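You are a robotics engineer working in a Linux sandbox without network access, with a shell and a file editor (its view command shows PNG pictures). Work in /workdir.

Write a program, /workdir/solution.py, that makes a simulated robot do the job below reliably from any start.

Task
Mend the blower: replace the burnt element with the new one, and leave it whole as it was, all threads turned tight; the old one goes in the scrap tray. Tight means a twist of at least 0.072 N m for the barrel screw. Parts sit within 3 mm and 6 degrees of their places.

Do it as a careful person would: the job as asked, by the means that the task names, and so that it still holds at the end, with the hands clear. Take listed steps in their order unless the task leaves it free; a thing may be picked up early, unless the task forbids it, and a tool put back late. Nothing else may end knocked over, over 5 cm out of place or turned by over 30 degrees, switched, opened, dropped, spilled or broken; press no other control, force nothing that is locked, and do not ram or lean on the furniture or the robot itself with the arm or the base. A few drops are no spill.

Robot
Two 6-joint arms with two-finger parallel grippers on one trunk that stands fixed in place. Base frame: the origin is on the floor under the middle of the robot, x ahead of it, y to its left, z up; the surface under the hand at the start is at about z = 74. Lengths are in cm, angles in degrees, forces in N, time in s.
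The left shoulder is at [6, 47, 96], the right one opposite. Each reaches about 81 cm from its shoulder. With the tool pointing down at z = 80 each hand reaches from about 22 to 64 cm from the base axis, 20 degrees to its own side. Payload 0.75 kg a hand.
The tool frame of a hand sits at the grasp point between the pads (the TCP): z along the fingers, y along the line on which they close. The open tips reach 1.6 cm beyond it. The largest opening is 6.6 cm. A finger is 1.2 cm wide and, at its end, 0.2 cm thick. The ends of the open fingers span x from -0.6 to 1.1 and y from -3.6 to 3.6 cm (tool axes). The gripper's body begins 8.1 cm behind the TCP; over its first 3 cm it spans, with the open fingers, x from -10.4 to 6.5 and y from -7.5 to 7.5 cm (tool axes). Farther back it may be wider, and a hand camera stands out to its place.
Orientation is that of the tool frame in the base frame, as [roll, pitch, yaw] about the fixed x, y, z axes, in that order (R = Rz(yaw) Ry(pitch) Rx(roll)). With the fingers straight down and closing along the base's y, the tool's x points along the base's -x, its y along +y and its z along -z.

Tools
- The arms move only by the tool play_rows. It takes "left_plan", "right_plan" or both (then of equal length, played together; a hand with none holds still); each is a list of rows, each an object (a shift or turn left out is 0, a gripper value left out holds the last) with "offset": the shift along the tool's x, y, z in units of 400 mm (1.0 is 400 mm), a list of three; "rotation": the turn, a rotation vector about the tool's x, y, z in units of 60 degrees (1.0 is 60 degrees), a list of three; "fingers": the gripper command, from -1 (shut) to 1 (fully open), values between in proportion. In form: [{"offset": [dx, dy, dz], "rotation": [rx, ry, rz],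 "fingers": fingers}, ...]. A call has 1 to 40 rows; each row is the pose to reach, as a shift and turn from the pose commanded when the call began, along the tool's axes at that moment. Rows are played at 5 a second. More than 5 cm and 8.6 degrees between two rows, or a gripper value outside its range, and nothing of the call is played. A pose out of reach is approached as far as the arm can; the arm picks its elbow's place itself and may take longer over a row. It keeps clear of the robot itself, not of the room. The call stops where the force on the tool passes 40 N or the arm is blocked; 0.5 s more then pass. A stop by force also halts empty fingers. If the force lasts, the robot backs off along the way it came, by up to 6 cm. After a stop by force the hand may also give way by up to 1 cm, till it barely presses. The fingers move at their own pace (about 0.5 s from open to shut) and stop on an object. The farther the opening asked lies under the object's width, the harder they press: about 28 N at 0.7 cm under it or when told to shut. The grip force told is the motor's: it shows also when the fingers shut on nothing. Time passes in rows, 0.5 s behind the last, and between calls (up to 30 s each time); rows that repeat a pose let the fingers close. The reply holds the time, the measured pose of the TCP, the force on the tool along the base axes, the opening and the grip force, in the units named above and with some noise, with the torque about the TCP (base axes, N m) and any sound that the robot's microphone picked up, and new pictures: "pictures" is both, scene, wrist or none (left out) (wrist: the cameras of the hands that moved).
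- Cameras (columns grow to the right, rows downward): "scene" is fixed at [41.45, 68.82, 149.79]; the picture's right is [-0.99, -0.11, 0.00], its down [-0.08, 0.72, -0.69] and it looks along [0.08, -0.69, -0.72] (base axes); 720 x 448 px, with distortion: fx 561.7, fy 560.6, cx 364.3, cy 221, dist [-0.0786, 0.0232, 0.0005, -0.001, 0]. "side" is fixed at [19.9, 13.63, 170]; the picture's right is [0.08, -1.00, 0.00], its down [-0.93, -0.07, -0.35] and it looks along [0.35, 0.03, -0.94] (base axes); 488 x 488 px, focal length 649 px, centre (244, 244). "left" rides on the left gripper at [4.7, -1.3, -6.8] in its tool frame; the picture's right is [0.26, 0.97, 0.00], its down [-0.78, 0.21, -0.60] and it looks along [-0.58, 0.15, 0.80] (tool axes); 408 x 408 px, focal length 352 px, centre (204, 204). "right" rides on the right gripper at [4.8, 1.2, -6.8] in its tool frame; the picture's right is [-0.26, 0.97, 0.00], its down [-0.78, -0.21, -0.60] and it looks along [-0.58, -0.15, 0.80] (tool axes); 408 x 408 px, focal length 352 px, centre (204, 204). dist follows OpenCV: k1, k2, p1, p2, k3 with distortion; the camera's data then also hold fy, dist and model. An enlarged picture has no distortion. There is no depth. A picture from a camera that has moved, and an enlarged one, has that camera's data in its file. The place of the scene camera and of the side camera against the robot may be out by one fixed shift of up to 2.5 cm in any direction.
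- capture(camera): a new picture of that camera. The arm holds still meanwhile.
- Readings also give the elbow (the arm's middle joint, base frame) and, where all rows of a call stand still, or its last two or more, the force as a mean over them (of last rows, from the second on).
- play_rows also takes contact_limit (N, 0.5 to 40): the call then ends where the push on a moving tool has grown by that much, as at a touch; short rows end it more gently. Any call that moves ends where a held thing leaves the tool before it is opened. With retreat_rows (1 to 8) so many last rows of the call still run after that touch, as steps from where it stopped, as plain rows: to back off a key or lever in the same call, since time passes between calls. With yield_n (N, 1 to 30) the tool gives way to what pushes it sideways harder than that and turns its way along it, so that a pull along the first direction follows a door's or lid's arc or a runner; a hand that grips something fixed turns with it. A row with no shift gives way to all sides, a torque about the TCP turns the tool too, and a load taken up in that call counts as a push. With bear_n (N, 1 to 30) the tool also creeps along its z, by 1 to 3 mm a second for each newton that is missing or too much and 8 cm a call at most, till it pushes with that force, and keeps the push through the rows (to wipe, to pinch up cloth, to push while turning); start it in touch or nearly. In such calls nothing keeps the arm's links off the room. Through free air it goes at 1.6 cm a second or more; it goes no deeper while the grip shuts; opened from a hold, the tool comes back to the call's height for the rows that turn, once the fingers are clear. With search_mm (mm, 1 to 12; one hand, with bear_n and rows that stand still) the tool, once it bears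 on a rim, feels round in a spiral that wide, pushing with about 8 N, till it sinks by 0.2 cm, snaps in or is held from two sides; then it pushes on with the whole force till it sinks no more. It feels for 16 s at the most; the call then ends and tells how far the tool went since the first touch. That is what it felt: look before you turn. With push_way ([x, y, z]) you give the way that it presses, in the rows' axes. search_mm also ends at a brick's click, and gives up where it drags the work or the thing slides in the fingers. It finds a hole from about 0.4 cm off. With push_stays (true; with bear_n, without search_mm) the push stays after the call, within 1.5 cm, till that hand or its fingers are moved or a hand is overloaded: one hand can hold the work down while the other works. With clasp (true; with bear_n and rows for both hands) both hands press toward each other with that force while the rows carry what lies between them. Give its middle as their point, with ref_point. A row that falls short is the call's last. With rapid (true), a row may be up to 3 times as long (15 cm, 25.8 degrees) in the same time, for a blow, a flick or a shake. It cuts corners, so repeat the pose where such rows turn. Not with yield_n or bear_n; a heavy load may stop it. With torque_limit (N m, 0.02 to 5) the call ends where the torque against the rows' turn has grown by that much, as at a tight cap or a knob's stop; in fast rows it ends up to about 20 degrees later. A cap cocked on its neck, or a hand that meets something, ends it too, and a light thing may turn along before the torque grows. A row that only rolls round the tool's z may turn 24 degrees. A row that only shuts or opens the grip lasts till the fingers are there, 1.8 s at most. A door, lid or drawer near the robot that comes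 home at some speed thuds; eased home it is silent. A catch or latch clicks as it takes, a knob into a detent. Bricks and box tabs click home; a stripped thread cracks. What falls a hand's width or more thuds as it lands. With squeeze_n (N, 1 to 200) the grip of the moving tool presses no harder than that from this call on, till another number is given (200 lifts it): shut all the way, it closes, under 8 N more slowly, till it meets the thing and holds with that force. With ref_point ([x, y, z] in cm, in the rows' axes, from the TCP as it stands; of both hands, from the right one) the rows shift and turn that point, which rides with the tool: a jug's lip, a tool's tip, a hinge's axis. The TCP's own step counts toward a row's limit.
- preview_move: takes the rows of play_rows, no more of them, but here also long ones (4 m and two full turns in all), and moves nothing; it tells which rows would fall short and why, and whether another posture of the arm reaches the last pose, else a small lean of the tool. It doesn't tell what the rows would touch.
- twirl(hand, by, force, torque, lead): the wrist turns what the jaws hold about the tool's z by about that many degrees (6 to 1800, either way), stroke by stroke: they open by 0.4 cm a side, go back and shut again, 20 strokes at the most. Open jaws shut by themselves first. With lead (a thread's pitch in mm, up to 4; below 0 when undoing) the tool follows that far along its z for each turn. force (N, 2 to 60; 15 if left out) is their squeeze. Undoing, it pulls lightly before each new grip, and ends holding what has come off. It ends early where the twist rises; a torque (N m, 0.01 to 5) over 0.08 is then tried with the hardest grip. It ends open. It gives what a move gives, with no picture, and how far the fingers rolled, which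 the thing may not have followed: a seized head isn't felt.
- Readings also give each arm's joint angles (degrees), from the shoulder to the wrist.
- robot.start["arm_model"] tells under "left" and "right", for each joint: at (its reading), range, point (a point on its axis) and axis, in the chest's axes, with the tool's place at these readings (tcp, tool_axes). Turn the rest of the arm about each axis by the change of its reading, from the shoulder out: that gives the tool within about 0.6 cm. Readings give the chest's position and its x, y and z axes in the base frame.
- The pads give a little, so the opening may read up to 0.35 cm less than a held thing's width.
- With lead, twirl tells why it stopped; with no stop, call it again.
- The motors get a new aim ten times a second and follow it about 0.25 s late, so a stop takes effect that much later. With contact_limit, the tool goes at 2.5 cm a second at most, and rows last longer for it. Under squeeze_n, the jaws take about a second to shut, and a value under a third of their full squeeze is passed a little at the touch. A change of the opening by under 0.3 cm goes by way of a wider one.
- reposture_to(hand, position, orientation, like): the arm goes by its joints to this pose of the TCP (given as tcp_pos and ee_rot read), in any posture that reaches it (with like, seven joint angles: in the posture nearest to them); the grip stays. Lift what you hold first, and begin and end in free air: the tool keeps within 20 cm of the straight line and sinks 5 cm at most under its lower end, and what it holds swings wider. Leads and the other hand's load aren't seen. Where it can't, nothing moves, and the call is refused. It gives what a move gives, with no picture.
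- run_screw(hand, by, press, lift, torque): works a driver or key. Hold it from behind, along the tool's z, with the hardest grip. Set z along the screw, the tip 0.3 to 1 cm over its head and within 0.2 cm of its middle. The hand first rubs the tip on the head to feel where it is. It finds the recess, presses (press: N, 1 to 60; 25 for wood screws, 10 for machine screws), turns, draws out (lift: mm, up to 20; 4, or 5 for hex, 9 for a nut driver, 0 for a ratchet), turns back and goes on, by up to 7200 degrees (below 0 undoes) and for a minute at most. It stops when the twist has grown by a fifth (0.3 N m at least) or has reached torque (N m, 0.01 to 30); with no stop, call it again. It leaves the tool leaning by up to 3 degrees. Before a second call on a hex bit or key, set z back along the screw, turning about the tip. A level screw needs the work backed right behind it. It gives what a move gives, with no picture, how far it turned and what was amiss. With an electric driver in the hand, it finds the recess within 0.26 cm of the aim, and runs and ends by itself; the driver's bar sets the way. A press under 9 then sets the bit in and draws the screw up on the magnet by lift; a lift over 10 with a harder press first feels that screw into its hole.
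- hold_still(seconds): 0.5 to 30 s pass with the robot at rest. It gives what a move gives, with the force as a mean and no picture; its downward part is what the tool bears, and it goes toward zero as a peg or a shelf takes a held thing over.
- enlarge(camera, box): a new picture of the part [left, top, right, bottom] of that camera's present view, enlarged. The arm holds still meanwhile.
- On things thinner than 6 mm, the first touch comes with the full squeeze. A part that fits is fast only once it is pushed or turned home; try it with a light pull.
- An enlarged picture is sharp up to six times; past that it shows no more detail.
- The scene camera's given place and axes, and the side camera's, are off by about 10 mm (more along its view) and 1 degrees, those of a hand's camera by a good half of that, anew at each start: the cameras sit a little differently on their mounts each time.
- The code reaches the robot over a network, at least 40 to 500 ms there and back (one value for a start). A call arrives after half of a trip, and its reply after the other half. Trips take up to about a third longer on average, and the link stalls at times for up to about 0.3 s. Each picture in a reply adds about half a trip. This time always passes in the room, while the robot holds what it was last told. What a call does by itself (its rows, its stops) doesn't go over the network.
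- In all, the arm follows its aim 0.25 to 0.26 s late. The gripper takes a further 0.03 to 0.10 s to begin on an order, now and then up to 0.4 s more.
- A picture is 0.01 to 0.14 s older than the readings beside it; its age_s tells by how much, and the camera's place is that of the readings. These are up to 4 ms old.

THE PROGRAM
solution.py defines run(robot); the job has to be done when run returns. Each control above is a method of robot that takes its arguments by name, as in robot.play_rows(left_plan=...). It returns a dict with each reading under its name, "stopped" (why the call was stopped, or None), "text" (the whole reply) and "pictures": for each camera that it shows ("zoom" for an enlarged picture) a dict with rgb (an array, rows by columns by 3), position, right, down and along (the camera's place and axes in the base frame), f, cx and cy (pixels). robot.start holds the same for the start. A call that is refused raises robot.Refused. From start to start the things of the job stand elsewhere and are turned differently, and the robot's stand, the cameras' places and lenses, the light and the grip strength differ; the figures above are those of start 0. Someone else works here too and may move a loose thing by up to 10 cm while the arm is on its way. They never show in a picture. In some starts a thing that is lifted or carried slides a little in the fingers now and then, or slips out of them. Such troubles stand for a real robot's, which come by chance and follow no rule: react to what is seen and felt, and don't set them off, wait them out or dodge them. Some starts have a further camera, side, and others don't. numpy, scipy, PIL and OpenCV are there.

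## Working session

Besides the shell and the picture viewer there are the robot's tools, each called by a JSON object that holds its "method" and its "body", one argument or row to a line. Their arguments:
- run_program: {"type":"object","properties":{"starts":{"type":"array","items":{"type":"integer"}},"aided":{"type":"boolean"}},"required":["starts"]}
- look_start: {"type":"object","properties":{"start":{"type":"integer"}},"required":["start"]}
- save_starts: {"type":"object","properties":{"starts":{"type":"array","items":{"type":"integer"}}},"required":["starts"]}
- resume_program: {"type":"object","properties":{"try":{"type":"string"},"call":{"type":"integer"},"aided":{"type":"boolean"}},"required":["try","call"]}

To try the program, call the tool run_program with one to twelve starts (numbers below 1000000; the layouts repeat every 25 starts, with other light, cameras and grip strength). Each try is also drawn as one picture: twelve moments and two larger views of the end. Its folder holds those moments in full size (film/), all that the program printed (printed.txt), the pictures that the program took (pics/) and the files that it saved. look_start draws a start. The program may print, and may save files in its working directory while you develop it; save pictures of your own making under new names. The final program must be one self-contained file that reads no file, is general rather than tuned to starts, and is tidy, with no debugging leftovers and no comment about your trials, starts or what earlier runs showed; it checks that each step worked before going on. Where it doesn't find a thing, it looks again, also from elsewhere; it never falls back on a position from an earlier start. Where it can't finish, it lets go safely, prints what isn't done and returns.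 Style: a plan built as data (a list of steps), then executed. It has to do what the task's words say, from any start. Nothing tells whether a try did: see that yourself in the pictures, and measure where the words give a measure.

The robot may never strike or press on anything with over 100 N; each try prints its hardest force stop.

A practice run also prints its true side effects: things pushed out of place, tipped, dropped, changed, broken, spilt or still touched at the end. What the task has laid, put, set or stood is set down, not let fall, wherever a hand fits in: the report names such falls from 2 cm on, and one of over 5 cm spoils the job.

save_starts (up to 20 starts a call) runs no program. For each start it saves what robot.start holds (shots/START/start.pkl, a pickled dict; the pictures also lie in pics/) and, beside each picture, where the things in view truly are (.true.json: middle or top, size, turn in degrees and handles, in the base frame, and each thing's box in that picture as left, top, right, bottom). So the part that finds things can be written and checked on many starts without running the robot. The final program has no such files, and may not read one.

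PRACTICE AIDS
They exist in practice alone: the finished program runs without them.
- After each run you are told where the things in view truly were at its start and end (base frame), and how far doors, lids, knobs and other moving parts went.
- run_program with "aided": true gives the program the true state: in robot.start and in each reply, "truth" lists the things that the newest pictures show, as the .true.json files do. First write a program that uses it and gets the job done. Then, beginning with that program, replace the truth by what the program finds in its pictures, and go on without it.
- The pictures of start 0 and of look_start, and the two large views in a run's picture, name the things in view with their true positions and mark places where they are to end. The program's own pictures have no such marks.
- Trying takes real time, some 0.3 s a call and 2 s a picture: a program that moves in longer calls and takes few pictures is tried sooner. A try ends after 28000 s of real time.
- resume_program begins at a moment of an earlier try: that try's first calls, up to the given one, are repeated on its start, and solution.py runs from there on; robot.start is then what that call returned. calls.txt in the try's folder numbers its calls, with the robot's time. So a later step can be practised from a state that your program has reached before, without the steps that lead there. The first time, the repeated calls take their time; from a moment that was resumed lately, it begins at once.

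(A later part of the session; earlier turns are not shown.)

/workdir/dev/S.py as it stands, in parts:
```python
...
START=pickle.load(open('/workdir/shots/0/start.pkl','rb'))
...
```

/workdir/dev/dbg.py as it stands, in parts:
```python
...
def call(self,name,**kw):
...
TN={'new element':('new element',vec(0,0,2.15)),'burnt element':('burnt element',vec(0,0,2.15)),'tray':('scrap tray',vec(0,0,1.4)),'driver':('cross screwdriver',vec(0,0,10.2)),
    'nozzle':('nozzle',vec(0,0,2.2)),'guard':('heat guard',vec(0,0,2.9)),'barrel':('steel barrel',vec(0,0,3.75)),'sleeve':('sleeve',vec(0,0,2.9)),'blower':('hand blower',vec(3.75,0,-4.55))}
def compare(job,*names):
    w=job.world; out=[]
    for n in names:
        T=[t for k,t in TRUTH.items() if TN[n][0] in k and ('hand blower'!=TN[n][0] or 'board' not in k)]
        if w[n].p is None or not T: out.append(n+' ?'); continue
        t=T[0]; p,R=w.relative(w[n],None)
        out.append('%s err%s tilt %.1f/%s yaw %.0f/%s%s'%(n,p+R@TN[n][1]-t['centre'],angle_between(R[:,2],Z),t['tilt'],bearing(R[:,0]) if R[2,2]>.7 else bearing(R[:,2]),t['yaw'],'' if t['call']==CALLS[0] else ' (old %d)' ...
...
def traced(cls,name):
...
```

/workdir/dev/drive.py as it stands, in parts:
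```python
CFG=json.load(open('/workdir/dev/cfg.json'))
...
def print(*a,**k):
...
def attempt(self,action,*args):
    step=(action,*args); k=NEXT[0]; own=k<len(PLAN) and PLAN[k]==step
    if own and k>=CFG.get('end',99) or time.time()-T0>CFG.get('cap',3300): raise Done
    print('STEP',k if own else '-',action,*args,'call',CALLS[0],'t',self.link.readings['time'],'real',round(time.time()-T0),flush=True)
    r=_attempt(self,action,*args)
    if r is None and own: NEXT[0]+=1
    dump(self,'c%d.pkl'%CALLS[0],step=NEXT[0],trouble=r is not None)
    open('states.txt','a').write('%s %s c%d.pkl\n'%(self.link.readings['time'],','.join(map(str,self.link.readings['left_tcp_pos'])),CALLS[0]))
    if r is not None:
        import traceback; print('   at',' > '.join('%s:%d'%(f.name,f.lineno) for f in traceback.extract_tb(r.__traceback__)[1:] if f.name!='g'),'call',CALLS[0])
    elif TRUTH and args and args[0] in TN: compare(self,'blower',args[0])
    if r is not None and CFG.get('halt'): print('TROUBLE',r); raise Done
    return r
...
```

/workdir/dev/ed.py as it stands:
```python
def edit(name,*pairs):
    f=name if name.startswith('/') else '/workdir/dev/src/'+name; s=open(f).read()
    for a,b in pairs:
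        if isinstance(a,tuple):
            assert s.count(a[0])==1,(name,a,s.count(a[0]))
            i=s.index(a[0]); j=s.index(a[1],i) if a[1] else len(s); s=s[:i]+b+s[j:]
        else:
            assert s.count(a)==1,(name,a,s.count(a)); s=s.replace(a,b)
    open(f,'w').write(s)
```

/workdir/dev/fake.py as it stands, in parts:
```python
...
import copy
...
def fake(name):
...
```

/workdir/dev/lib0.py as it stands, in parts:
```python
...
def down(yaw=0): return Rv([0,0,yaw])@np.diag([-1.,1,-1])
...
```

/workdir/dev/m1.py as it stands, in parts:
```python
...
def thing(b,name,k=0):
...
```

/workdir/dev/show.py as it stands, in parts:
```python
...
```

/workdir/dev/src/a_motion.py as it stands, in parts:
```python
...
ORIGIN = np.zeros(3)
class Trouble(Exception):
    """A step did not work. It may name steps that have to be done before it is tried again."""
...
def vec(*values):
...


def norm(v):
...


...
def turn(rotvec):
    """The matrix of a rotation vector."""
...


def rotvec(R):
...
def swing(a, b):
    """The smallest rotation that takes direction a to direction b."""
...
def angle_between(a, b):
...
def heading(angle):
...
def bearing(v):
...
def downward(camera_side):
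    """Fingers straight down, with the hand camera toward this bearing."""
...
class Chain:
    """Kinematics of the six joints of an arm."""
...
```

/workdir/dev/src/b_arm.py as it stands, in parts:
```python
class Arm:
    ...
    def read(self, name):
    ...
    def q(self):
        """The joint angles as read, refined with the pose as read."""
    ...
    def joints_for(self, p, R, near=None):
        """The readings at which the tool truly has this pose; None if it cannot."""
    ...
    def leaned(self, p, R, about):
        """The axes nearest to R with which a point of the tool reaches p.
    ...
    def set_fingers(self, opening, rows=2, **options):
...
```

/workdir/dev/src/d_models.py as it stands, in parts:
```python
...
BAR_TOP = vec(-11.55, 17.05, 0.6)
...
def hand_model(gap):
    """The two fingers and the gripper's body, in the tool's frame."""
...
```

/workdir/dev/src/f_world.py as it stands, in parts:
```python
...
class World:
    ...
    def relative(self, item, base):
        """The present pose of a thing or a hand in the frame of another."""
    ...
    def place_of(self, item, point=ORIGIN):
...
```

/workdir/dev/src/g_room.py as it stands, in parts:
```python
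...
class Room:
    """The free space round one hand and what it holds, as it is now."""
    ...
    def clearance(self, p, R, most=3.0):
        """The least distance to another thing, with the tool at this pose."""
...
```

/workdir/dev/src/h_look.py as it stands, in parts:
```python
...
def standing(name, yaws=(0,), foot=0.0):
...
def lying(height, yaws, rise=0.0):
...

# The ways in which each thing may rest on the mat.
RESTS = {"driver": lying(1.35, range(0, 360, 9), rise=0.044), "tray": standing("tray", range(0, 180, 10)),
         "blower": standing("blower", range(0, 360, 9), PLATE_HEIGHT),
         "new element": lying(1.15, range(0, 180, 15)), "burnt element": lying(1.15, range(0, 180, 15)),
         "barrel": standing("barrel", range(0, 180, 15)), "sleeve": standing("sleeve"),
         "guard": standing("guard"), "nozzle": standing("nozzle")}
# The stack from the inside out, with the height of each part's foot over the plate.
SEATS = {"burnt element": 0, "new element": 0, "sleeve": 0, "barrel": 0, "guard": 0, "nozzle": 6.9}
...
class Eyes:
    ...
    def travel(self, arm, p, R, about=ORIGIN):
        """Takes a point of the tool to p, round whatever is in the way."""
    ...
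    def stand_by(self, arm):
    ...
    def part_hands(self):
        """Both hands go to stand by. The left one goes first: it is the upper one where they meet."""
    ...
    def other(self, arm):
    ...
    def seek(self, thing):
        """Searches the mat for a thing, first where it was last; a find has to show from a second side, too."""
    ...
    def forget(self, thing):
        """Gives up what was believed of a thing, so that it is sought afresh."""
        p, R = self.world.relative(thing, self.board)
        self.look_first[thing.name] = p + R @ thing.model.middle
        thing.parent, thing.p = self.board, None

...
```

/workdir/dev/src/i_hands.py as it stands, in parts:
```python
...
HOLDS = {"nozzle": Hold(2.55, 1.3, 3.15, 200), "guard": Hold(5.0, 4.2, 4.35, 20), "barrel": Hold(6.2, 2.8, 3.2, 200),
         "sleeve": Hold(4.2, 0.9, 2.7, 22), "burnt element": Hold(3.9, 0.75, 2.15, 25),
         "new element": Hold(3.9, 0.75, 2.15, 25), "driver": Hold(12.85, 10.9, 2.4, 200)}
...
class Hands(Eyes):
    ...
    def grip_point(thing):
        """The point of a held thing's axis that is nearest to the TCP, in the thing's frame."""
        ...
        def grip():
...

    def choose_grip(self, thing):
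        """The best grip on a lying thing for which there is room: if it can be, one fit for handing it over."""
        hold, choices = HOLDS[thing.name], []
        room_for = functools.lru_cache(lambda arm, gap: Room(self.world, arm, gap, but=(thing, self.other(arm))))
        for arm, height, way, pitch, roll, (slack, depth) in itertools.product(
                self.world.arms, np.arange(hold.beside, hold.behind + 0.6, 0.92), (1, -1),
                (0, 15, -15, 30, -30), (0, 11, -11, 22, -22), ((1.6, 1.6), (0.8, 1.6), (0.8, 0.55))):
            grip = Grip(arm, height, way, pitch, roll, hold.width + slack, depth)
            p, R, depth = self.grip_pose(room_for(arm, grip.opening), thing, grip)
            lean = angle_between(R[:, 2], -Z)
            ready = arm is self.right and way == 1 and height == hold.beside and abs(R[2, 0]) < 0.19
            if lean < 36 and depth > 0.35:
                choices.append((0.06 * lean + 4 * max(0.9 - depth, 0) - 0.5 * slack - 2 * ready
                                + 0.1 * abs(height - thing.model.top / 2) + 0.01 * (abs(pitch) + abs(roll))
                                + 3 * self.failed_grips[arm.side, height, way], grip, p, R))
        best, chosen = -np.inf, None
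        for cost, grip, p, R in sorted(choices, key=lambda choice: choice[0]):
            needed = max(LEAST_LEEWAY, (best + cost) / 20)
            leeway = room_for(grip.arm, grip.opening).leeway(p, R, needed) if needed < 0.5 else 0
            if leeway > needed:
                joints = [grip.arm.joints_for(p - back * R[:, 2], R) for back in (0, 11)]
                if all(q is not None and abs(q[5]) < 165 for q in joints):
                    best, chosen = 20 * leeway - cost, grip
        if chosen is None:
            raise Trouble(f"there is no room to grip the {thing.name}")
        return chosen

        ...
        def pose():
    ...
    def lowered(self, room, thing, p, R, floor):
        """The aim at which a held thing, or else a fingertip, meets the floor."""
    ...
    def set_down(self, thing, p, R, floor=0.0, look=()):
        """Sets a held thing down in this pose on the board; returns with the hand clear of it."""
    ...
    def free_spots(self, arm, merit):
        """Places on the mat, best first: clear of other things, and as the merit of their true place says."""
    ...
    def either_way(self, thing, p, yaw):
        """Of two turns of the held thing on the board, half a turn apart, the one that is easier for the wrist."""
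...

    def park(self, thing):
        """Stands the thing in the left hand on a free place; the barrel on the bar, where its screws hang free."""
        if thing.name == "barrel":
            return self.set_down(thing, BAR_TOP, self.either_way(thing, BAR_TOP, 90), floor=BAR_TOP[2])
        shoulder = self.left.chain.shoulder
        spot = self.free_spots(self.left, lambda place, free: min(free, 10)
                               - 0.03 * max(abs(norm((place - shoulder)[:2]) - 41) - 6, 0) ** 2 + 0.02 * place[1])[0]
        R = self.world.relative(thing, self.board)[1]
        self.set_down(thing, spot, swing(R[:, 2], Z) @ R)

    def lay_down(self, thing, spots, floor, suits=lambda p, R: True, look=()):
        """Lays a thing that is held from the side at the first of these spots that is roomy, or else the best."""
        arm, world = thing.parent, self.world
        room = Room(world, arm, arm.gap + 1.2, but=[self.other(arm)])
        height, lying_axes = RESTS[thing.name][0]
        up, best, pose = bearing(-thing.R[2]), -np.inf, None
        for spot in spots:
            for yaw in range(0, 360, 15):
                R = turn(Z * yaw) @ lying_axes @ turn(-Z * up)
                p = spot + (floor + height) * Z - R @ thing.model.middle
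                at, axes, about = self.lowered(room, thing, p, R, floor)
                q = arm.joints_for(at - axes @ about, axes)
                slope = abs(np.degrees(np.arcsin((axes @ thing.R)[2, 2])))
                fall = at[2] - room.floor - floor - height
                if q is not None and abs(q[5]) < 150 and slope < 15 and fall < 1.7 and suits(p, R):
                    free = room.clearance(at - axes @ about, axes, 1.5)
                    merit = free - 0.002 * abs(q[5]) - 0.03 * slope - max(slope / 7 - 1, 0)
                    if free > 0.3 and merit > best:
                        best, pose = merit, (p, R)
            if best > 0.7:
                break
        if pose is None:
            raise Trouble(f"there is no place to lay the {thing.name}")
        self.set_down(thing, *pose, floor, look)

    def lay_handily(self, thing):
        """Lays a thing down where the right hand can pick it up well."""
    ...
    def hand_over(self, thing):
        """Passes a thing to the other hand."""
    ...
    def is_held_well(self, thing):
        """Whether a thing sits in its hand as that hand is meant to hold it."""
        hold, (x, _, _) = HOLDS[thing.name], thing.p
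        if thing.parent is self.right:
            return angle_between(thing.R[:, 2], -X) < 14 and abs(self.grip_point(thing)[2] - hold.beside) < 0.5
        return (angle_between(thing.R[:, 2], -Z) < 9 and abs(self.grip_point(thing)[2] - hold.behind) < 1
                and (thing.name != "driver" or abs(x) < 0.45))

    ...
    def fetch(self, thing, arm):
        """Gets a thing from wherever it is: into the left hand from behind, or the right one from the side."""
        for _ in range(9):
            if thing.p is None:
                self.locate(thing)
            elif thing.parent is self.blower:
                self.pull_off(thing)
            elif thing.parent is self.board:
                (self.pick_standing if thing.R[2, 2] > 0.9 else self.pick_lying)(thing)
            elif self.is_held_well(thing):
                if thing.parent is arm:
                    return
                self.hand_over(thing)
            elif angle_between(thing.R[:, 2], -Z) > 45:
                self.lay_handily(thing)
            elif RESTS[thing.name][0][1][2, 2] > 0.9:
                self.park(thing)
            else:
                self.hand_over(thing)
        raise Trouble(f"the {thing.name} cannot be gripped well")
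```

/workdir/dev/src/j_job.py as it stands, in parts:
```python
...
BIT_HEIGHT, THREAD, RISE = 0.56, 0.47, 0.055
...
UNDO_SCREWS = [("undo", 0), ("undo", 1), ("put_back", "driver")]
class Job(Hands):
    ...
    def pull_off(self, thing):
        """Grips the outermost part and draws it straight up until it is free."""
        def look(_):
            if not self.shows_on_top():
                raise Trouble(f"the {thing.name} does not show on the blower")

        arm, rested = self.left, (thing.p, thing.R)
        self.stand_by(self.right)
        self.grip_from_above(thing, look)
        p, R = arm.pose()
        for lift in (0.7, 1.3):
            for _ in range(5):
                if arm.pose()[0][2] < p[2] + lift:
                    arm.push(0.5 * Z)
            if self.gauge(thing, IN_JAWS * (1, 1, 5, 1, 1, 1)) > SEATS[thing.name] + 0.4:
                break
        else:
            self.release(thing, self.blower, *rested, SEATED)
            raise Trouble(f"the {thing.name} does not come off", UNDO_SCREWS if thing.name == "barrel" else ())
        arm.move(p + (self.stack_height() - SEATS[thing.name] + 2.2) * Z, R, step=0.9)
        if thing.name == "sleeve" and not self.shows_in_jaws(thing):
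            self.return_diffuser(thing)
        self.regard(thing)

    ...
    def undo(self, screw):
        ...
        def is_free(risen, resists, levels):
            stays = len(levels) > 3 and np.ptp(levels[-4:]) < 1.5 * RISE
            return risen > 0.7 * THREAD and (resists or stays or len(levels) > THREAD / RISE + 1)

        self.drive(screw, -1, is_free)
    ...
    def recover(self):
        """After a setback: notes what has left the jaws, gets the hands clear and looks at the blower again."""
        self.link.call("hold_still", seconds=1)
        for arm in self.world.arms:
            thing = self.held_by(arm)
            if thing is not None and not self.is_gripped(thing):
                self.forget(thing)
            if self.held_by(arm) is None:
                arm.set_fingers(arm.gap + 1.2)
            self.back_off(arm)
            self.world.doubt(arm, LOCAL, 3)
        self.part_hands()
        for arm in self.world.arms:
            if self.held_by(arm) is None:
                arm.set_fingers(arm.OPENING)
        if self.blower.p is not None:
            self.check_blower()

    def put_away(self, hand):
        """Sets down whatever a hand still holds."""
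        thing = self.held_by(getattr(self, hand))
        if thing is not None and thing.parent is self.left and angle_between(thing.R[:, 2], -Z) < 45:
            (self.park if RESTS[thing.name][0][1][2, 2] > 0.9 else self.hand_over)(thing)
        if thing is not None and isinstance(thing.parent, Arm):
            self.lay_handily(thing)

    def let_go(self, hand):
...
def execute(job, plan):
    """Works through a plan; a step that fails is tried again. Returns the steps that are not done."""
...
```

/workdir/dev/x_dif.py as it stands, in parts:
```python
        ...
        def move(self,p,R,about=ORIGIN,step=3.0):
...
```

```bash
cd /workdir; python3 - <<'E'
exec(open('/workdir/dev/ed.py').read())
edit('h_look.py',
('''# The ways in which each thing may rest on the mat.
''','''def stands(thing):
    """Whether a thing is set down on its foot, rather than laid."""
    return RESTS[thing.name][0][1][2, 2] > 0.9


# The ways in which each thing may rest on the mat; the first is how it is set down.
'''),
('''         "guard": standing("guard"), "nozzle": standing("nozzle")}
''','''         "guard": standing("guard") + lying(3.12, range(0, 360, 15), rise=-0.42),
         "nozzle": standing("nozzle") + lying(1.65, range(0, 360, 20))}
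'''))
edit('i_hands.py',
('''    def choose_grip(self, thing):
        """The best grip on a lying thing for which there is room: if it can be, one fit for handing it over."""
        hold, choices = HOLDS[thing.name], []
''','''    def handiness(self, thing, grip, R):
        """How well a grip on a lying thing serves for what comes next: to stand it up, or else to hand it over."""
        if stands(thing):
            return (grip.way == 1) - 0.15 * angle_between(-R[:, 2], self.world.pose(thing)[1][:, 2])
        is_low = grip.height == HOLDS[thing.name].beside
        return 2 * (grip.arm is self.right and grip.way == 1 and is_low and abs(R[2, 0]) < 0.19)

    def choose_grip(self, thing):
        """The best grip on a lying thing for which there is room."""
        hold, choices = HOLDS[thing.name], []
        heights = [hold.beside] if stands(thing) else np.arange(hold.beside, hold.behind + 0.6, 0.92)
'''),
('''                self.world.arms, np.arange(hold.beside, hold.behind + 0.6, 0.92), (1, -1),
                (0, 15, -15, 30, -30), (0, 11, -11, 22, -22), ((1.6, 1.6), (0.8, 1.6), (0.8, 0.55))):
''','''                self.world.arms, heights, (1, -1), (0, 15, -15, 30, -30), (0, 11, -11, 22, -22),
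                ((1.6, 1.6), (0.8, 1.6), (0.8, 0.55))):
'''),
('''            ready = arm is self.right and way == 1 and height == hold.beside and abs(R[2, 0]) < 0.19
            if lean < 36 and depth > 0.35:
                choices.append((0.06 * lean + 4 * max(0.9 - depth, 0) - 0.5 * slack - 2 * ready
''','''            if lean < (40 if stands(thing) else 36) and depth > 0.35:
                choices.append((0.06 * lean + 4 * max(0.9 - depth, 0) - 0.5 * slack - self.handiness(thing, grip, R)
'''),
(('''    def park(self, thing):''','''    def lay_down(self'''),'''    def parking_spots(self):
        """Free places on the mat, best first, where the left hand works well from above."""
        shoulder = self.left.chain.shoulder
        return self.free_spots(self.left, lambda place, free: min(free, 10)
                               - 0.03 * max(abs(norm((place - shoulder)[:2]) - 41) - 6, 0) ** 2 + 0.02 * place[1])

    def park(self, thing):
        """Stands a held part on a free place; the barrel on the bar, where its screws hang free."""
        if thing.name == "barrel":
            self.set_down(thing, BAR_TOP, self.either_way(thing, BAR_TOP, 90), floor=BAR_TOP[2])
        elif angle_between(thing.R[:, 2], -Z) > 45:
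            self.stand_up(thing)
        else:
            R = self.world.relative(thing, self.board)[1]
            self.set_down(thing, self.parking_spots()[0], swing(R[:, 2], Z) @ R)

    def stand_up(self, thing):
        """Sets a part that is held from the side on the rim of its foot, so nearly upright that it rights itself."""
        arm, world = thing.parent, self.world
        self.stand_by(self.other(arm))
        room, (base, base_axes) = Room(world, arm, arm.gap + 1.2), world.relative(self.board, None)
        spots = [spot for spot in self.parking_spots() if norm((base + base_axes @ spot - arm.chain.shoulder)[:2]) < 66]
        for tilt, spot, aside in itertools.product(range(8, 41, 8), spots[:30], (0, 30, -30, 60, -60)):
            outward = bearing(spot + base_axes.T @ (base - arm.chain.shoulder))
            R = turn(Z * (outward + aside)) @ turn(Y * tilt) @ turn(-Z * bearing(thing.R[2]))
            at, axes, about = self.lowered(room, thing, spot, R, 0)
            p = at - axes @ about
            hand_height = p[2] - room.floor + (hand_model(arm.gap).cloud @ (axes[2] + 0.1 * Z)).min()
            if hand_height < 0.2 or angle_between(axes @ thing.R[:, 2], Z) > tilt + 3 or room.clearance(p, axes) < 3:
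                continue
            joints = [arm.joints_for(p + shift, axes) for shift in (ORIGIN, 6 * Z, -8 * axes[:, 2])]
            if all(q is not None and abs(q[5]) < 160 for q in joints):
                self.set_down(thing, spot, R)
                self.forget(thing)
                return self.seek(thing)
        raise Trouble(f"there is no place to stand the {thing.name} up")

'''),
('''            return angle_between(thing.R[:, 2], -X) < 14 and abs(self.grip_point(thing)[2] - hold.beside) < 0.5
''','''            return (angle_between(thing.R[:, 2], -X) < 14 and abs(self.grip_point(thing)[2] - hold.beside) < 0.5
                    and not stands(thing))
'''),
('''            elif angle_between(thing.R[:, 2], -Z) > 45:
                self.lay_handily(thing)
            elif RESTS[thing.name][0][1][2, 2] > 0.9:
                self.park(thing)
''','''            elif stands(thing):
                self.park(thing)
            elif angle_between(thing.R[:, 2], -Z) > 45:
                self.lay_handily(thing)
'''))
edit('j_job.py',
('''        p, R = arm.pose()
        for lift in (0.7, 1.3):
''','''        p, R = arm.pose()
        slack, remedy = (THREAD, UNDO_SCREWS) if thing.name == "barrel" else (0, ())
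        for lift in (0.7 + slack, 1.3 + slack):
'''),
('''> SEATS[thing.name] + 0.4:
                break
''','''> SEATS[thing.name] + slack + 0.4:
                break
'''),
('''does not come off", UNDO_SCREWS if thing.name == "barrel" else ())''','''does not come off", remedy)'''),
('''        """Grips the outermost part and draws it straight up until it is free."""
''','''        """Grips the outermost part and draws it straight up until it is free.

        The barrel is tried higher than the others: a screw that still holds by its last turn lets it rise, too.
        """
'''),
('''            return risen > 0.7 * THREAD and (resists or stays or len(levels) > THREAD / RISE + 1)
''','''            return risen > 0.7 * THREAD and (stays or len(levels) > THREAD / RISE + 1) or resists and risen > THREAD
'''),
('''        if thing is not None and thing.parent is self.left and angle_between(thing.R[:, 2], -Z) < 45:
            (self.park if RESTS[thing.name][0][1][2, 2] > 0.9 else self.hand_over)(thing)
        if thing is not None and isinstance(thing.parent, Arm):
            self.lay_handily(thing)
''','''        if thing is not None and stands(thing):
            self.park(thing)
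        elif thing is not None:
            if thing.parent is self.left and angle_between(thing.R[:, 2], -Z) < 45:
                self.hand_over(thing)
            self.lay_handily(thing)
'''))
E
python3 dev/lint.py; cat dev/x_sq.py; cat dev/stub.sh dev/build.sh; sed -n 120,200p dev/dbg.py
```

```text
unused look_over None
2371 lines; longest 120 ; over 120: 0
def experiment(job):
    w=job.world; L=job.left; s=w['sleeve']; job.stand_by(job.right)
    job.grip_from_above(s,lambda _:job.shows_on_top())
    for n in (4,8,12,16,20,200):
        L.set_fingers(4,3); L.set_fingers(0,8,squeeze_n=n); job.link.call('capture',camera='left')
        builtins.print(n,L.gap,L.read('grasp_force'),job.link.sounds[-2:],[(t['name'],t['centre']) for t in truth(job.link,'sleeve')+truth(job.link,'diffuser')])
    HOLDS['sleeve']=HOLDS['sleeve']._replace(squeeze=200)
    job.release(s,job.blower,ORIGIN,UPRIGHT,SEATED)
    builtins.print(job.attempt('take_off','sleeve'))
    builtins.print(job.attempt('put_on','sleeve'))
echo "exec(open('/workdir/dev/S.py').read()); exec(open('/workdir/dev/dbg.py').read()); exec(open('/workdir/dev/drive.py').read())" > /workdir/solution.py
cat /workdir/dev/src/[a-y]_*.py > /workdir/solution.py
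    elif roll==0: HANG[:]=h
    return h
Job.screw_heads=screw_heads
_choose=Hands.choose_grip
def choose_grip(self,thing):
    t0=time.process_time(); g=_choose(self,thing); room=Room(self.world,g.arm,g.opening,but=(thing,self.other(g.arm))); p,R,d=self.grip_pose(room,thing,g)
    if VERB[0]: print('   grip',g.arm.side,np.round(g[1:],2),'depth %.2f lean %.0f leeway %.2f'%(d,angle_between(R[:,2],-Z),room.leeway(p,R,0)),'at',thing.p+thing.R@thing.model.middle,round(bearing(thing.R[:,2])),'cpu %.1f'%(time.process_time()-t0))
    return g
Hands.choose_grip=choose_grip
def traced(cls,name):
    f=getattr(cls,name)
    def g(self,*a,**k):
        if VERB[0]: print('  >',CALLS[0],name,*[x.name for x in a if isinstance(x,Thing)],flush=True)
        return f(self,*a,**k)
    setattr(cls,name,g)
for _n in 'seek locate pick_lying pick_standing lay_handily hand_over park pull_off find_pins check_blower is_fast seat_barrel sight_pins'.split(): traced(Job,_n)
```

```bash
cd /workdir; cat > dev/x_top.py <<'E'
traced(Job,'stand_up')
def topple(job,name,spot,aside,tilt,height):
    w=job.world; L=job.left; t=w[name]; job.fetch(t,L)
    place=w.place_of(job.board,vec(*spot,height)); out=bearing(place-L.chain.shoulder)+aside
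    R=turn(heading(out+90)*-tilt)@downward(out+180)
    job.travel(L,place,R); L.set_fingers(6.6,3); job.forget(t); job.link.call('hold_still',seconds=2)
    p,R=L.pose(); L.move(p-5*R[:,2]+4*Z,R); job.part_hands()
def report(job,name):
    for k,t in TRUTH.items():
        if TN[name][0] in k: builtins.print('  ',name,t['centre'],t['yaw'],t['tilt'],'at call',t['call'],'now',CALLS[0])
def experiment(job):
    w=job.world
    for name,spot,aside,tilt,height in CFG['cases']:
        topple(job,name,spot,aside,tilt,height); builtins.print('toppled',name,CALLS[0])
        builtins.print('   locate',job.attempt('locate',w[name])); report(job,name)
        if w[name].p is not None: compare(job,name); builtins.print('   believed',w.place_of(w[name],w[name].model.middle),w.pose(w[name])[1][:,2])
        left=execute(job,[('fetch',w[name],job.left),('park',w[name])]); report(job,name); builtins.print('   left',len(left),CALLS[0])
        if left: break
E
sed -i 's/elif TRUTH and args and args\[0\] in TN/elif TRUTH and args and isinstance(args[0],str) and args[0] in TN/' dev/drive.py
echo '{"verb":1,"cap":1500,"state":"081_start171/c833.pkl","exp":"x_top.py","cases":[["guard",[-4,30],0,60,9],["nozzle",[-8,26],30,50,5]]}' > dev/cfg.json; sh dev/stub.sh
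```

```text
(no output)
```

{"method": "resume_program", "body": {
  "try": "081_start171",
  "call": 833,
  "aided": true
}}

```text
start 171: the program crashed; ended at 1062 s after 15 calls; force stops 0; side effects: bl guard is still touched; picture: runs/086_start171/film.png
truly, at the start (base frame, cm): ceramic diffuser middle [40.5, 19.0, 90.4], turned -90.0 degrees; steel barrel middle [40.5, 19.0, 88.1], turned -90.0 degrees; heat guard middle [40.5, 19.0, 87.3], turned -90.0 degrees; new element middle [33.7, 29.0, 76.0], turned 153.0 degrees; nozzle middle [40.5, 19.0, 93.5], turned -90.0 degrees; scrap tray top [46.0, -11.0, 75.3], turned -90.0 degrees; cross screwdriver middle [29.0, -5.0, 76.4], turned 90.0 degrees; hand blower middle [44.3, 19.0, 79.8], turned -90.0 degrees; scrap tray middle [46.0, -11.0, 76.3], turned -90.0 degrees; blower kit board middle [39.0, 19.0, 74.9], turned -90.0 degrees; blower leaflet middle [68.6, 12.4, 87.3], turned -88.0 degrees
truly, at the end (base frame, cm): mica sleeve middle [40.7, 18.8, 87.3], turned -90.0 degrees; ceramic diffuser middle [40.6, 18.9, 90.4], turned -90.0 degrees; steel barrel middle [29.1, 36.0, 79.3], turned 179.0 degrees; heat guard middle [50.6, 49.2, 80.1], turned -90.0 degrees; new element middle [33.9, 28.9, 76.1], turned 153.0 degrees; barrel screw middle [32.1, 36.0, 75.7], turned -160.0 degrees; nozzle middle [40.4, 55.1, 77.1], turned -90.0 degrees; scrap tray top [46.1, -11.1, 75.3], turned -90.0 degrees; red heater lead middle [54.0, 77.0, 74.3]; red heater plug middle [64.4, 74.6, 74.7], turned -90.0 degrees; hand blower middle [44.4, 18.8, 79.8], turned -90.0 degrees; blower kit board middle [39.1, 18.9, 74.9], turned -90.0 degrees; red heater plug middle [64.4, 79.4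, 74.7], turned -90.0 degrees; cross screwdriver middle [29.3, -5.0, 76.4], turned 89.0 degrees; scrap tray middle [46.1, -11.1, 76.3], turned -90.0 degrees; white probe lead middle [54.0, 86.9, 74.3]
@848 END call 848 real 22 wall 01:56:53 cpu 4 cwd /workdir/runs/086_start171 MB 163 {'play_rows': [11.0, 14.0, 18.0
Traceback (most recent call last):
  File "<string>", line 37, in run
  File "<string>", line 14, in experiment
  File "<string>", line 6, in topple
  File "/workdir/dev/src/h_look.py", line 52, in travel
    for stop in Room(self.world, arm).route(arm.reach(p - R @ about, R)):
                                            ~~~~~~~~~^^^^^^^^^^^^^^^^^^
  File "/workdir/dev/src/b_arm.py", line 63, in reach
    raise Trouble(f"the {self.side} arm cannot reach {np.round(p, 1)}")
<run_path>.Trouble: the left arm cannot reach [36.3 49.  83.9]
```

```bash
cd /workdir; cat > dev/t_lean.py <<'E'
exec(open('/workdir/dev/fake.py').read())
job=fake('081_start171/c833.pkl'); L=job.left
for lean in (45,60,70):
  for cam in (0,180):
    print('lean',lean,'cam',cam)
    for d in (30,35,40,45,50,55,60,65):
        row=[]
        for aside in (0,30,-30,60,-60,90,-90):
            place=L.chain.shoulder*(1,1,0)+d*heading(-15)+80.5*Z; out=-15+aside
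            R=turn(heading(out+90)*-lean)@downward(out+180+cam); R2=L.leaned(place,R,ORIGIN); q=L.joints_for(place,R2)
            row.append('   --   ' if q is None else '%4.0f/%-3.0f'%(q[5],norm(rotvec(R2@R.T))))
        print('  ',d,*row)
E
python3 dev/t_lean.py; python3 -c "
exec(open('/workdir/dev/S.py').read()); print(Chain(START,'left').limits)"
```

```text
lean 45 cam 0
   30    --       --       --     150/0   -151/0    149/0   -150/0  
   35   -1/0    -25/0     24/0    142/0   -144/0    143/0   -144/0  
   40   -1/0    -35/0     33/0    134/0   -136/0    136/0   -138/0  
   45   -1/0    -46/0     44/0    126/0   -128/0    130/0   -131/0  
   50   -1/0    -59/0     57/0    118/0   -119/0    123/0   -124/0  
   55   -1/0    107/0   -108/0    109/0   -110/0    115/0   -116/0  
   60    1/0     91/0    -92/0     99/0   -100/0    109/8   -111/8  
   65   -0/0     75/0    -77/0     88/2    -89/2    110/23  -111/23 
lean 45 cam 180
   30    --       --       --     -30/0     29/0    -31/0     30/0  
   35    --     155/0   -156/0    -38/0     36/0    -37/0     36/0  
   40    --     145/0   -147/0    -46/0     44/0    -43/0     42/0  
   45    --     135/0   -136/0    -54/0     52/0    -50/0     49/0  
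   50    --     122/0   -123/0    -62/0     61/0    -57/0     56/0  
   55    --     -73/0     72/0    -71/0     70/0    -65/0     64/0  
   60    --     -89/0     87/0    -81/0     79/0    -71/8     69/8  
   65    --    -104/0    103/0    -92/2     91/2    -70/23    69/23 
lean 60 cam 0
   30    --       --       --     164/0   -166/0    156/0   -158/0  
   35    --      -7/0      6/0    157/0   -158/0    150/0   -151/0  
   40   -1/0    -14/0     13/0    150/0   -151/0    144/0   -145/0  
   45   -1/0    -21/0     20/0    142/0   -143/0    136/0   -138/0  
   50   -1/0    -29/0     28/0    134/0   -135/0    128/0   -130/0  
   55   -1/0    -38/0     37/0    125/0   -126/0    119/1   -120/1  
   60   -1/0    -50/0     48/0    114/0   -116/0    116/14  -118/14 
   65   -1/0    -64/0     63/0    104/4   -105/4    117/29  -118/29 
lean 60 cam 180
   30    --       --       --     -16/0     14/0    -24/0     22/0  
   35    --       --       --     -23/0     21/0    -30/0     29/0  
   40    --     166/0   -167/0    -30/0     29/0    -36/0     35/0  
   45    --     159/0   -160/0    -38/0     37/0    -44/0     42/0  
   50    --     151/0   -152/0    -46/0     45/0    -52/0     50/0  
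   55    --     142/0   -143/0    -55/0     54/0    -61/1     60/2  
   60    --     130/0   -132/0    -66/0     64/0    -64/14    62/14 
   65    --     116/0   -117/0    -76/4     75/4    -63/29    62/29 
lean 70 cam 0
   30    --       --       --     171/0      --     160/0   -162/0  
   35    --       1/0     -2/0    164/0   -165/0    154/0   -155/0  
   40   -1/0     -6/0      5/0    156/0   -158/0    147/0   -148/0  
   45   -1/0    -13/0     12/0    149/0   -150/0    139/0   -140/0  
   50   -1/0    -20/0     18/0    141/0   -142/0    130/0   -131/0  
   55   -1/0    -27/0     25/0    132/0   -134/0    123/7   -124/7  
   60   -1/0    -35/0     34/0    122/0   -123/0    121/19  -122/19 
   65   -1/0    -46/0     45/0    114/7   -115/7    121/33  -122/33 
lean 70 cam 180
   30    --       --       --      -9/0      8/0    -20/0     18/0  
   35    --       --       --     -16/0     15/0    -26/0     25/0  
   40    --       --       --     -23/0     22/0    -33/0     32/0  
   45    --     167/0   -168/0    -31/0     30/0    -41/0     40/0  
   50    --     160/0   -162/0    -39/0     38/0    -50/0     49/0  
   55    --     153/0   -155/0    -48/0     46/0    -57/7     56/7  
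   60    --     145/0   -146/0    -58/0     57/0    -59/19    58/19 
   65    --     134/0   -135/0    -66/7     65/7    -59/33    58/33 
[[-175.  175.]
 [-104.   70.]
 [   2.  178.]
 [-175.  175.]
 [-105.  126.]
 [-175.  175.]]
```

```bash
cd /workdir; python3 - <<'E'
exec(open('/workdir/dev/ed.py').read())
edit('i_hands.py',
("return (grip.way == 1) - 0.15 * angle_between","return -1.5 * grip.way - 0.15 * angle_between"),
("spots[:30], (0, 30, -30, 60, -60)):","spots[:30], (60, -60, 90, -90, 120, -120)):"),
("if all(q is not None and abs(q[5]) < 160 for q in joints):\n                self.set_down(thing, spot, R)","if all(q is not None and q[4] > 20 and abs(q[5]) < 160 for q in joints):\n                self.set_down(thing, spot, R)"))
E
python3 dev/lint.py; sed -i 's/downward(out+180)/downward(out)/' dev/x_top.py
sed -i "s/'%4.0f\/%-3.0f'%(q\[5\],norm(rotvec(R2@R.T)))/'%4.0f,%4.0f,%4.0f'%tuple(q[3:])/; s/(0,30,-30,60,-60,90,-90)/(0,30,60,-60,90,120)/" dev/t_lean.py; python3 dev/t_lean.py | sed -n 19,36p; grep -n "def solve" -A32 dev/src/a_motion.py
echo '{"verb":1,"cap":1500,"state":"081_start171/c833.pkl","exp":"x_top.py","cases":[["guard",[-4,26],90,60,9],["nozzle",[-8,26],-90,50,5]]}' > dev/cfg.json
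```

```text
unused look_over None
2371 lines; longest 120 ; over 120: 0
lean 60 cam 0
   30    --       --     -76,  61, 164   79,  61,-166  -50,  74, 156  -32,  88, 158
   35    --      58, -57,  -7  -78,  61, 157   81,  61,-158  -51,  77, 150  -33,  94, 153
   40    2, -53,  -1   58, -52, -14  -78,  61, 150   81,  61,-151  -53,  79, 144  -36, 100, 147
   45    2, -45,  -1   60, -48, -21  -77,  60, 142   80,  60,-143  -53,  82, 136  -38, 107, 139
   50    2, -38,  -1   63, -44, -29  -75,  60, 134   78,  60,-135  -54,  86, 128  -41, 103, 133
   55    2, -31,  -1   69, -40, -38  -73,  61, 125   76,  61,-126  -55,  90, 119  -45,  91, 131
   60    2, -23,  -1   77, -37, -50  -69,  63, 114   72,  63,-116  -57,  77, 116  -49,  78, 130
   65    2, -15,  -1   88, -35, -64  -65,  61, 104   68,  61,-105  -62,  62, 117  -53,  63, 130
lean 60 cam 180
   30    --       --     -76,  61, -16   79,  61,  14  -50,  74, -24  -32,  89, -22
   35    --       --     -78,  61, -23   81,  61,  21  -51,  77, -30  -33,  94, -27
   40    --      58, -53, 166  -78,  61, -30   81,  61,  29  -53,  79, -36  -36, 100, -33
   45    --      60, -48, 159  -77,  60, -38   80,  60,  37  -53,  82, -44  -38, 107, -41
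   50    --      63, -44, 151  -75,  60, -46   78,  60,  45  -54,  86, -52  -41, 103, -47
   55    --      69, -40, 142  -73,  61, -55   76,  61,  54  -55,  90, -61  -45,  91, -49
   60    --      77, -37, 130  -69,  63, -66   72,  63,  64  -57,  77, -64  -49,  78, -50
   65    --      88, -35, 116  -65,  61, -76   68,  61,  75  -62,  62, -63  -53,  63, -50
166:    def solve(self, p, R, near=None):
167-        """Joint angles for a pose, elbow up; None if it is out of reach.
168-
169-        Of the two wrist postures it takes the one nearer to the given angles, else the unflipped.
170-        """
171-        wrist = p + R @ self.wrist - self.shoulder
172-        reach = norm(wrist)
173-        upper, fore = self.lengths
174-        if not 20 < reach < upper + fore - 0.02:
175-            return None
176-        bend = np.degrees(np.arccos((reach ** 2 - upper ** 2 - fore ** 2) / (2 * upper * fore)))
177-        lift = np.degrees(np.arctan2(wrist[2], np.hypot(*wrist[:2]))
178-                          + np.arcsin(fore * np.sin(np.radians(bend)) / reach))
179-        q = vec(self.axes[0, 2] * bearing(wrist), 90 - lift, bend, 0, 0, 0) + self.zeros
180-        _, plain, _, axes = self.links(q)
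181-        basis = frame(axes[3], np.cross(axes[4], axes[3]))
182-        M = basis.T @ R @ plain.T @ basis
183-        first, pitch = np.degrees([np.arctan2(M[1, 2], M[0, 2]), np.arccos(np.clip(M[2, 2], -1, 1))])
184-        last = np.degrees(np.arctan2(M[2, 1], -M[2, 0])) * np.sign(axes[5] @ axes[3])
185-        postures = [vec(first, pitch, last), vec(wrap(first + 180), -pitch, wrap(last + 180))]
186-        if near is None:
187-            q[3:] = min(postures, key=lambda w: abs(w[0]))
188-        else:
189-            postures = [near[3:] + wrap(w - near[3:]) for w in postures]
190-            q[3:] = min(postures, key=lambda w: norm(w - near[3:]))
191-        return self.polish(p, R, q)
192-
193-    def polish(self, p, R, q, damping=1e-5):
194-        for _ in range(2):
195-            at, axes = self.forward(q)
196-            J = self.jacobian(q)
197-            q = q + np.linalg.solve(J.T @ J + damping * np.eye(6),
198-                                    J.T @ np.r_[p - at, rotvec(R @ axes.T)])
```

{"method": "resume_program", "body": {
  "try": "081_start171",
  "call": 833,
  "aided": true
}}

```text
start 171: the program ran to its end; ended at 1434 s after 174 calls; force stops 0; side effects: bl guard is still touched; picture: runs/087_start171/film.png
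truly, at the start (base frame, cm): ceramic diffuser middle [40.5, 19.0, 90.4], turned -90.0 degrees; steel barrel middle [40.5, 19.0, 88.1], turned -90.0 degrees; heat guard middle [40.5, 19.0, 87.3], turned -90.0 degrees; new element middle [33.7, 29.0, 76.0], turned 153.0 degrees; nozzle middle [40.5, 19.0, 93.5], turned -90.0 degrees; scrap tray top [46.0, -11.0, 75.3], turned -90.0 degrees; cross screwdriver middle [29.0, -5.0, 76.4], turned 90.0 degrees; hand blower middle [44.3, 19.0, 79.8], turned -90.0 degrees; scrap tray middle [46.0, -11.0, 76.3], turned -90.0 degrees; blower kit board middle [39.0, 19.0, 74.9], turned -90.0 degrees; blower leaflet middle [68.6, 12.4, 87.3], turned -88.0 degrees
truly, at the end (base frame, cm): mica sleeve middle [40.7, 18.8, 87.3], turned -90.0 degrees; ceramic diffuser middle [40.7, 18.9, 90.4], turned -90.0 degrees; steel barrel middle [29.1, 36.0, 79.3], turned 179.0 degrees; heat guard middle [31.3, -27.4, 105.5], turned -68.0 degrees; new element middle [33.9, 28.9, 76.1], turned 153.0 degrees; barrel screw middle [32.1, 36.0, 75.7], turned -160.0 degrees; nozzle middle [40.4, 55.1, 77.1], turned -90.0 degrees; scrap tray top [46.1, -11.1, 75.3], turned -90.0 degrees; hand blower middle [44.4, 18.8, 79.8], turned -90.0 degrees; blower kit board middle [39.1, 18.9, 74.9], turned -90.0 degrees; cross screwdriver middle [29.3, -5.0, 76.4], turned 89.0 degrees; scrap tray middle [46.1, -11.1, 76.3], turned -90.0 degrees; blower leaflet middle [68.6, 12.4, 87.3], turned -88.0 degrees
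toppled guard 854
   locate None
   guard [36.5, 43.2, 78.0] 178.0 113 at call 861 now 861
   believed [36.26 43.19 78.02] [-0.06 -0.92 -0.39]
   guard [31.3, -27.4, 105.5] -68.0 74 at call 1007 now 1007
   left 2 1007
@879 Setback in 'fetch <<run path>.Thing object at 0x7f1ff8ee2360> <<run path>.Arm object at 0x7f1ff8835fd0>': the 
@893 Setback in 'fetch <<run path>.Thing object at 0x7f1ff8ee2360> <<run path>.Arm object at 0x7f1ff8835fd0>': the 
@907 Setback in 'fetch <<run path>.Thing object at 0x7f1ff8ee2360> <<run path>.Arm object at 0x7f1ff8835fd0>': the 
@964 Setback in 'fetch <<run path>.Thing object at 0x7f1ff8ee2360> <<run path>.Arm object at 0x7f1ff8835fd0>': the 
@976 Setback in 'fetch <<run path>.Thing object at 0x7f1ff8ee2360> <<run path>.Arm object at 0x7f1ff8835fd0>': the 
@988 Setback in 'fetch <<run path>.Thing object at 0x7f1ff8ee2360> <<run path>.Arm object at 0x7f1ff8835fd0>': the 
@1000 Setback in 'fetch <<run path>.Thing object at 0x7f1ff8ee2360> <<run path>.Arm object at 0x7f1ff8835fd0>': the 
@1007 END call 1007 real 432 wall 02:05:54 cpu 100 cwd /workdir/runs/087_start171 MB 234 {'play_rows': [119.0, 271.0
```

```bash
cd /workdir; cut -c1-260 runs/087_start171/log.txt | sed -E 's/<[^ ]*Thing object at 0x[0-9a-f]*>//; s/<[^ ]*Arm object at 0x[0-9a-f]*>//'; python3 dev/show.py 087_start171 6 266
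```

```text
wall 01:58:44
resumed /workdir/runs/081_start171/c833.pkl
  > 833 pick_standing guard
   shut 844 left guard gap [4.35] h 5.09 off [0.03 0.04 0.  ] axis [-0.  0. -1.]
STEP - locate  call 854 t 1077.8 real 32
  > 854 locate guard
  > 854 check_blower
  > 857 seek guard
   = 861 guard err[-0.24 -0.01  0.02] tilt 113.1/113 yaw -94/178.0
STEP - fetch   call 861 t 1089.0 real 45
  > 861 pick_lying guard
   grip left [  4.2   -1.     0.   -22.     5.95   1.6 ] depth 1.40 lean 31 leeway 0.50 at [-4.06 24.23  3.11] -94 cpu 0.8
   shut 873 left guard gap [4.22] h 4.15 off [ 0.   -0.06  0.31] axis [ 1. -0. -0.]
  > 875 park guard
  > 875 stand_up guard
   at fetch:441 > park:258 > stand_up:279 > set_down:214 > regard:102 call 879
Setback in 'fetch <<run path>.Thing object at 0x7f1ff8ee2360> <<run path>.Arm object at 0x7f1ff8835fd0>': the guard does not show in the jaws
STEP - recover call 879 t 1119.5 real 89
  > 883 check_blower
  > 885 seek blower
STEP - fetch   call 890 t 1153.9 real 125
  > 890 park guard
  > 890 stand_up guard
   at fetch:441 > park:258 > stand_up:279 > set_down:214 > regard:102 call 893
Setback in 'fetch <<run path>.Thing object at 0x7f1ff8ee2360> <<run path>.Arm object at 0x7f1ff8835fd0>': the guard does not show in the jaws
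STEP - recover call 893 t 1164.3 real 153
  > 897 check_blower
  > 899 seek blower
STEP - fetch   call 904 t 1200.9 real 192
  > 904 park guard
  > 904 stand_up guard
   at fetch:441 > park:258 > stand_up:279 > set_down:214 > regard:102 call 907
Setback in 'fetch <<run path>.Thing object at 0x7f1ff8ee2360> <<run path>.Arm object at 0x7f1ff8835fd0>': the guard does not show in the jaws
STEP - recover call 907 t 1211.1 real 213
  > 911 check_blower
      ! call 912 stopped in row 6 (left hand): the held thing left the tool; the commanded pose is now the 
   at recover:368 > check_blower:189 > face:75 > travel:53 > sweep:170 > follow:143 > <genexpr>:143 > play:39 > play:128 > send:104 call 912
STEP - recover call 912 t 1232.0 real 230
  > 918 check_blower
STEP - fetch   call 920 t 1242.9 real 237
  > 920 locate guard
  > 920 check_blower
  > 923 seek guard
  > 946 pick_lying guard
   grip right [  4.2   -1.   -15.    11.     5.15   1.6 ] depth 1.60 lean 40 leeway 0.50 at [ -2.62 -38.83   3.1 ] 117 cpu 0.6
   shut 956 right guard gap [4.14] h 4.25 off [-0.02  0.05 -0.07] axis [ 0.97  0.   -0.26]
  > 958 park guard
  > 958 stand_up guard
      STALL 964 right [ 84.74  58.7   47.64 -60.91  60.22 -84.6 ] []
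   at fetch:441 > park:258 > stand_up:279 > set_down:213 > go:211 > move:160 call 964
Setback in 'fetch <<run path>.Thing object at 0x7f1ff8ee2360> <<run path>.Arm object at 0x7f1ff8835fd0>': the right arm falls short
STEP - recover call 964 t 1336.3 real 318
  > 969 check_blower
STEP - fetch   call 971 t 1350.3 real 332
  > 971 park guard
  > 971 stand_up guard
      STALL 976 right [ 84.25  59.18  46.57 -60.43  59.68 -85.72] []
   at fetch:441 > park:258 > stand_up:279 > set_down:213 > go:211 > move:160 call 976
Setback in 'fetch <<run path>.Thing object at 0x7f1ff8ee2360> <<run path>.Arm object at 0x7f1ff8835fd0>': the right arm falls short
STEP - recover call 976 t 1363.2 real 349
  > 981 check_blower
STEP - fetch   call 983 t 1376.9 real 363
  > 983 park guard
  > 983 stand_up guard
      STALL 988 right [ 84.4   58.98  46.98 -60.01  59.79 -85.31] []
   at fetch:441 > park:258 > stand_up:279 > set_down:213 > go:211 > move:160 call 988
Setback in 'fetch <<run path>.Thing object at 0x7f1ff8ee2360> <<run path>.Arm object at 0x7f1ff8835fd0>': the right arm falls short
STEP - recover call 988 t 1389.9 real 381
  > 993 check_blower
STEP - fetch   call 995 t 1404.9 real 397
  > 995 park guard
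  > 995 stand_up guard
      STALL 1000 right [ 84.09  59.68  45.51 -59.19  59.73 -85.69] []
   at fetch:441 > park:258 > stand_up:279 > set_down:213 > go:211 > move:160 call 1000
Setback in 'fetch <<run path>.Thing object at 0x7f1ff8ee2360> <<run path>.Arm object at 0x7f1ff8835fd0>': the right arm falls short
STEP - recover call 1000 t 1418.4 real 416
  > 1005 check_blower
END call 1007 real 432 wall 02:05:54 cpu 100 cwd /workdir/runs/087_start171 MB 234 {'play_rows': [119.0, 271.0, 342.0], 'capture': [44.0, 23.0, 0.0], 'hold_still': [9.0, 37.0, 49.0], 'enlarge': [2.0, 1.0, 0.0]}
Traceback (most recent call last):
    fh = fp.fileno()
         ^^^^^^^^^
AttributeError: '_idat' object has no attribute 'fileno'

During handling of the above exception, another exception occurred:

Traceback (most recent call last):
  File "/workdir/dev/show.py", line 2, in <module>
    exec(open('/workdir/dev/tune.py').read())
    ~~~~^^^^^^^^^^^^^^^^^^^^^^^^^^^^^^^^^^^^^
  File "<string>", line 4, in <module>
  File "/workdir/dev/mont.py", line 12, in <module>
    im.save('/workdir/pics/a.png')
    ~~~~~~~^^^^^^^^^^^^^^^^^^^^^^^
ValueError: cannot write empty image
```

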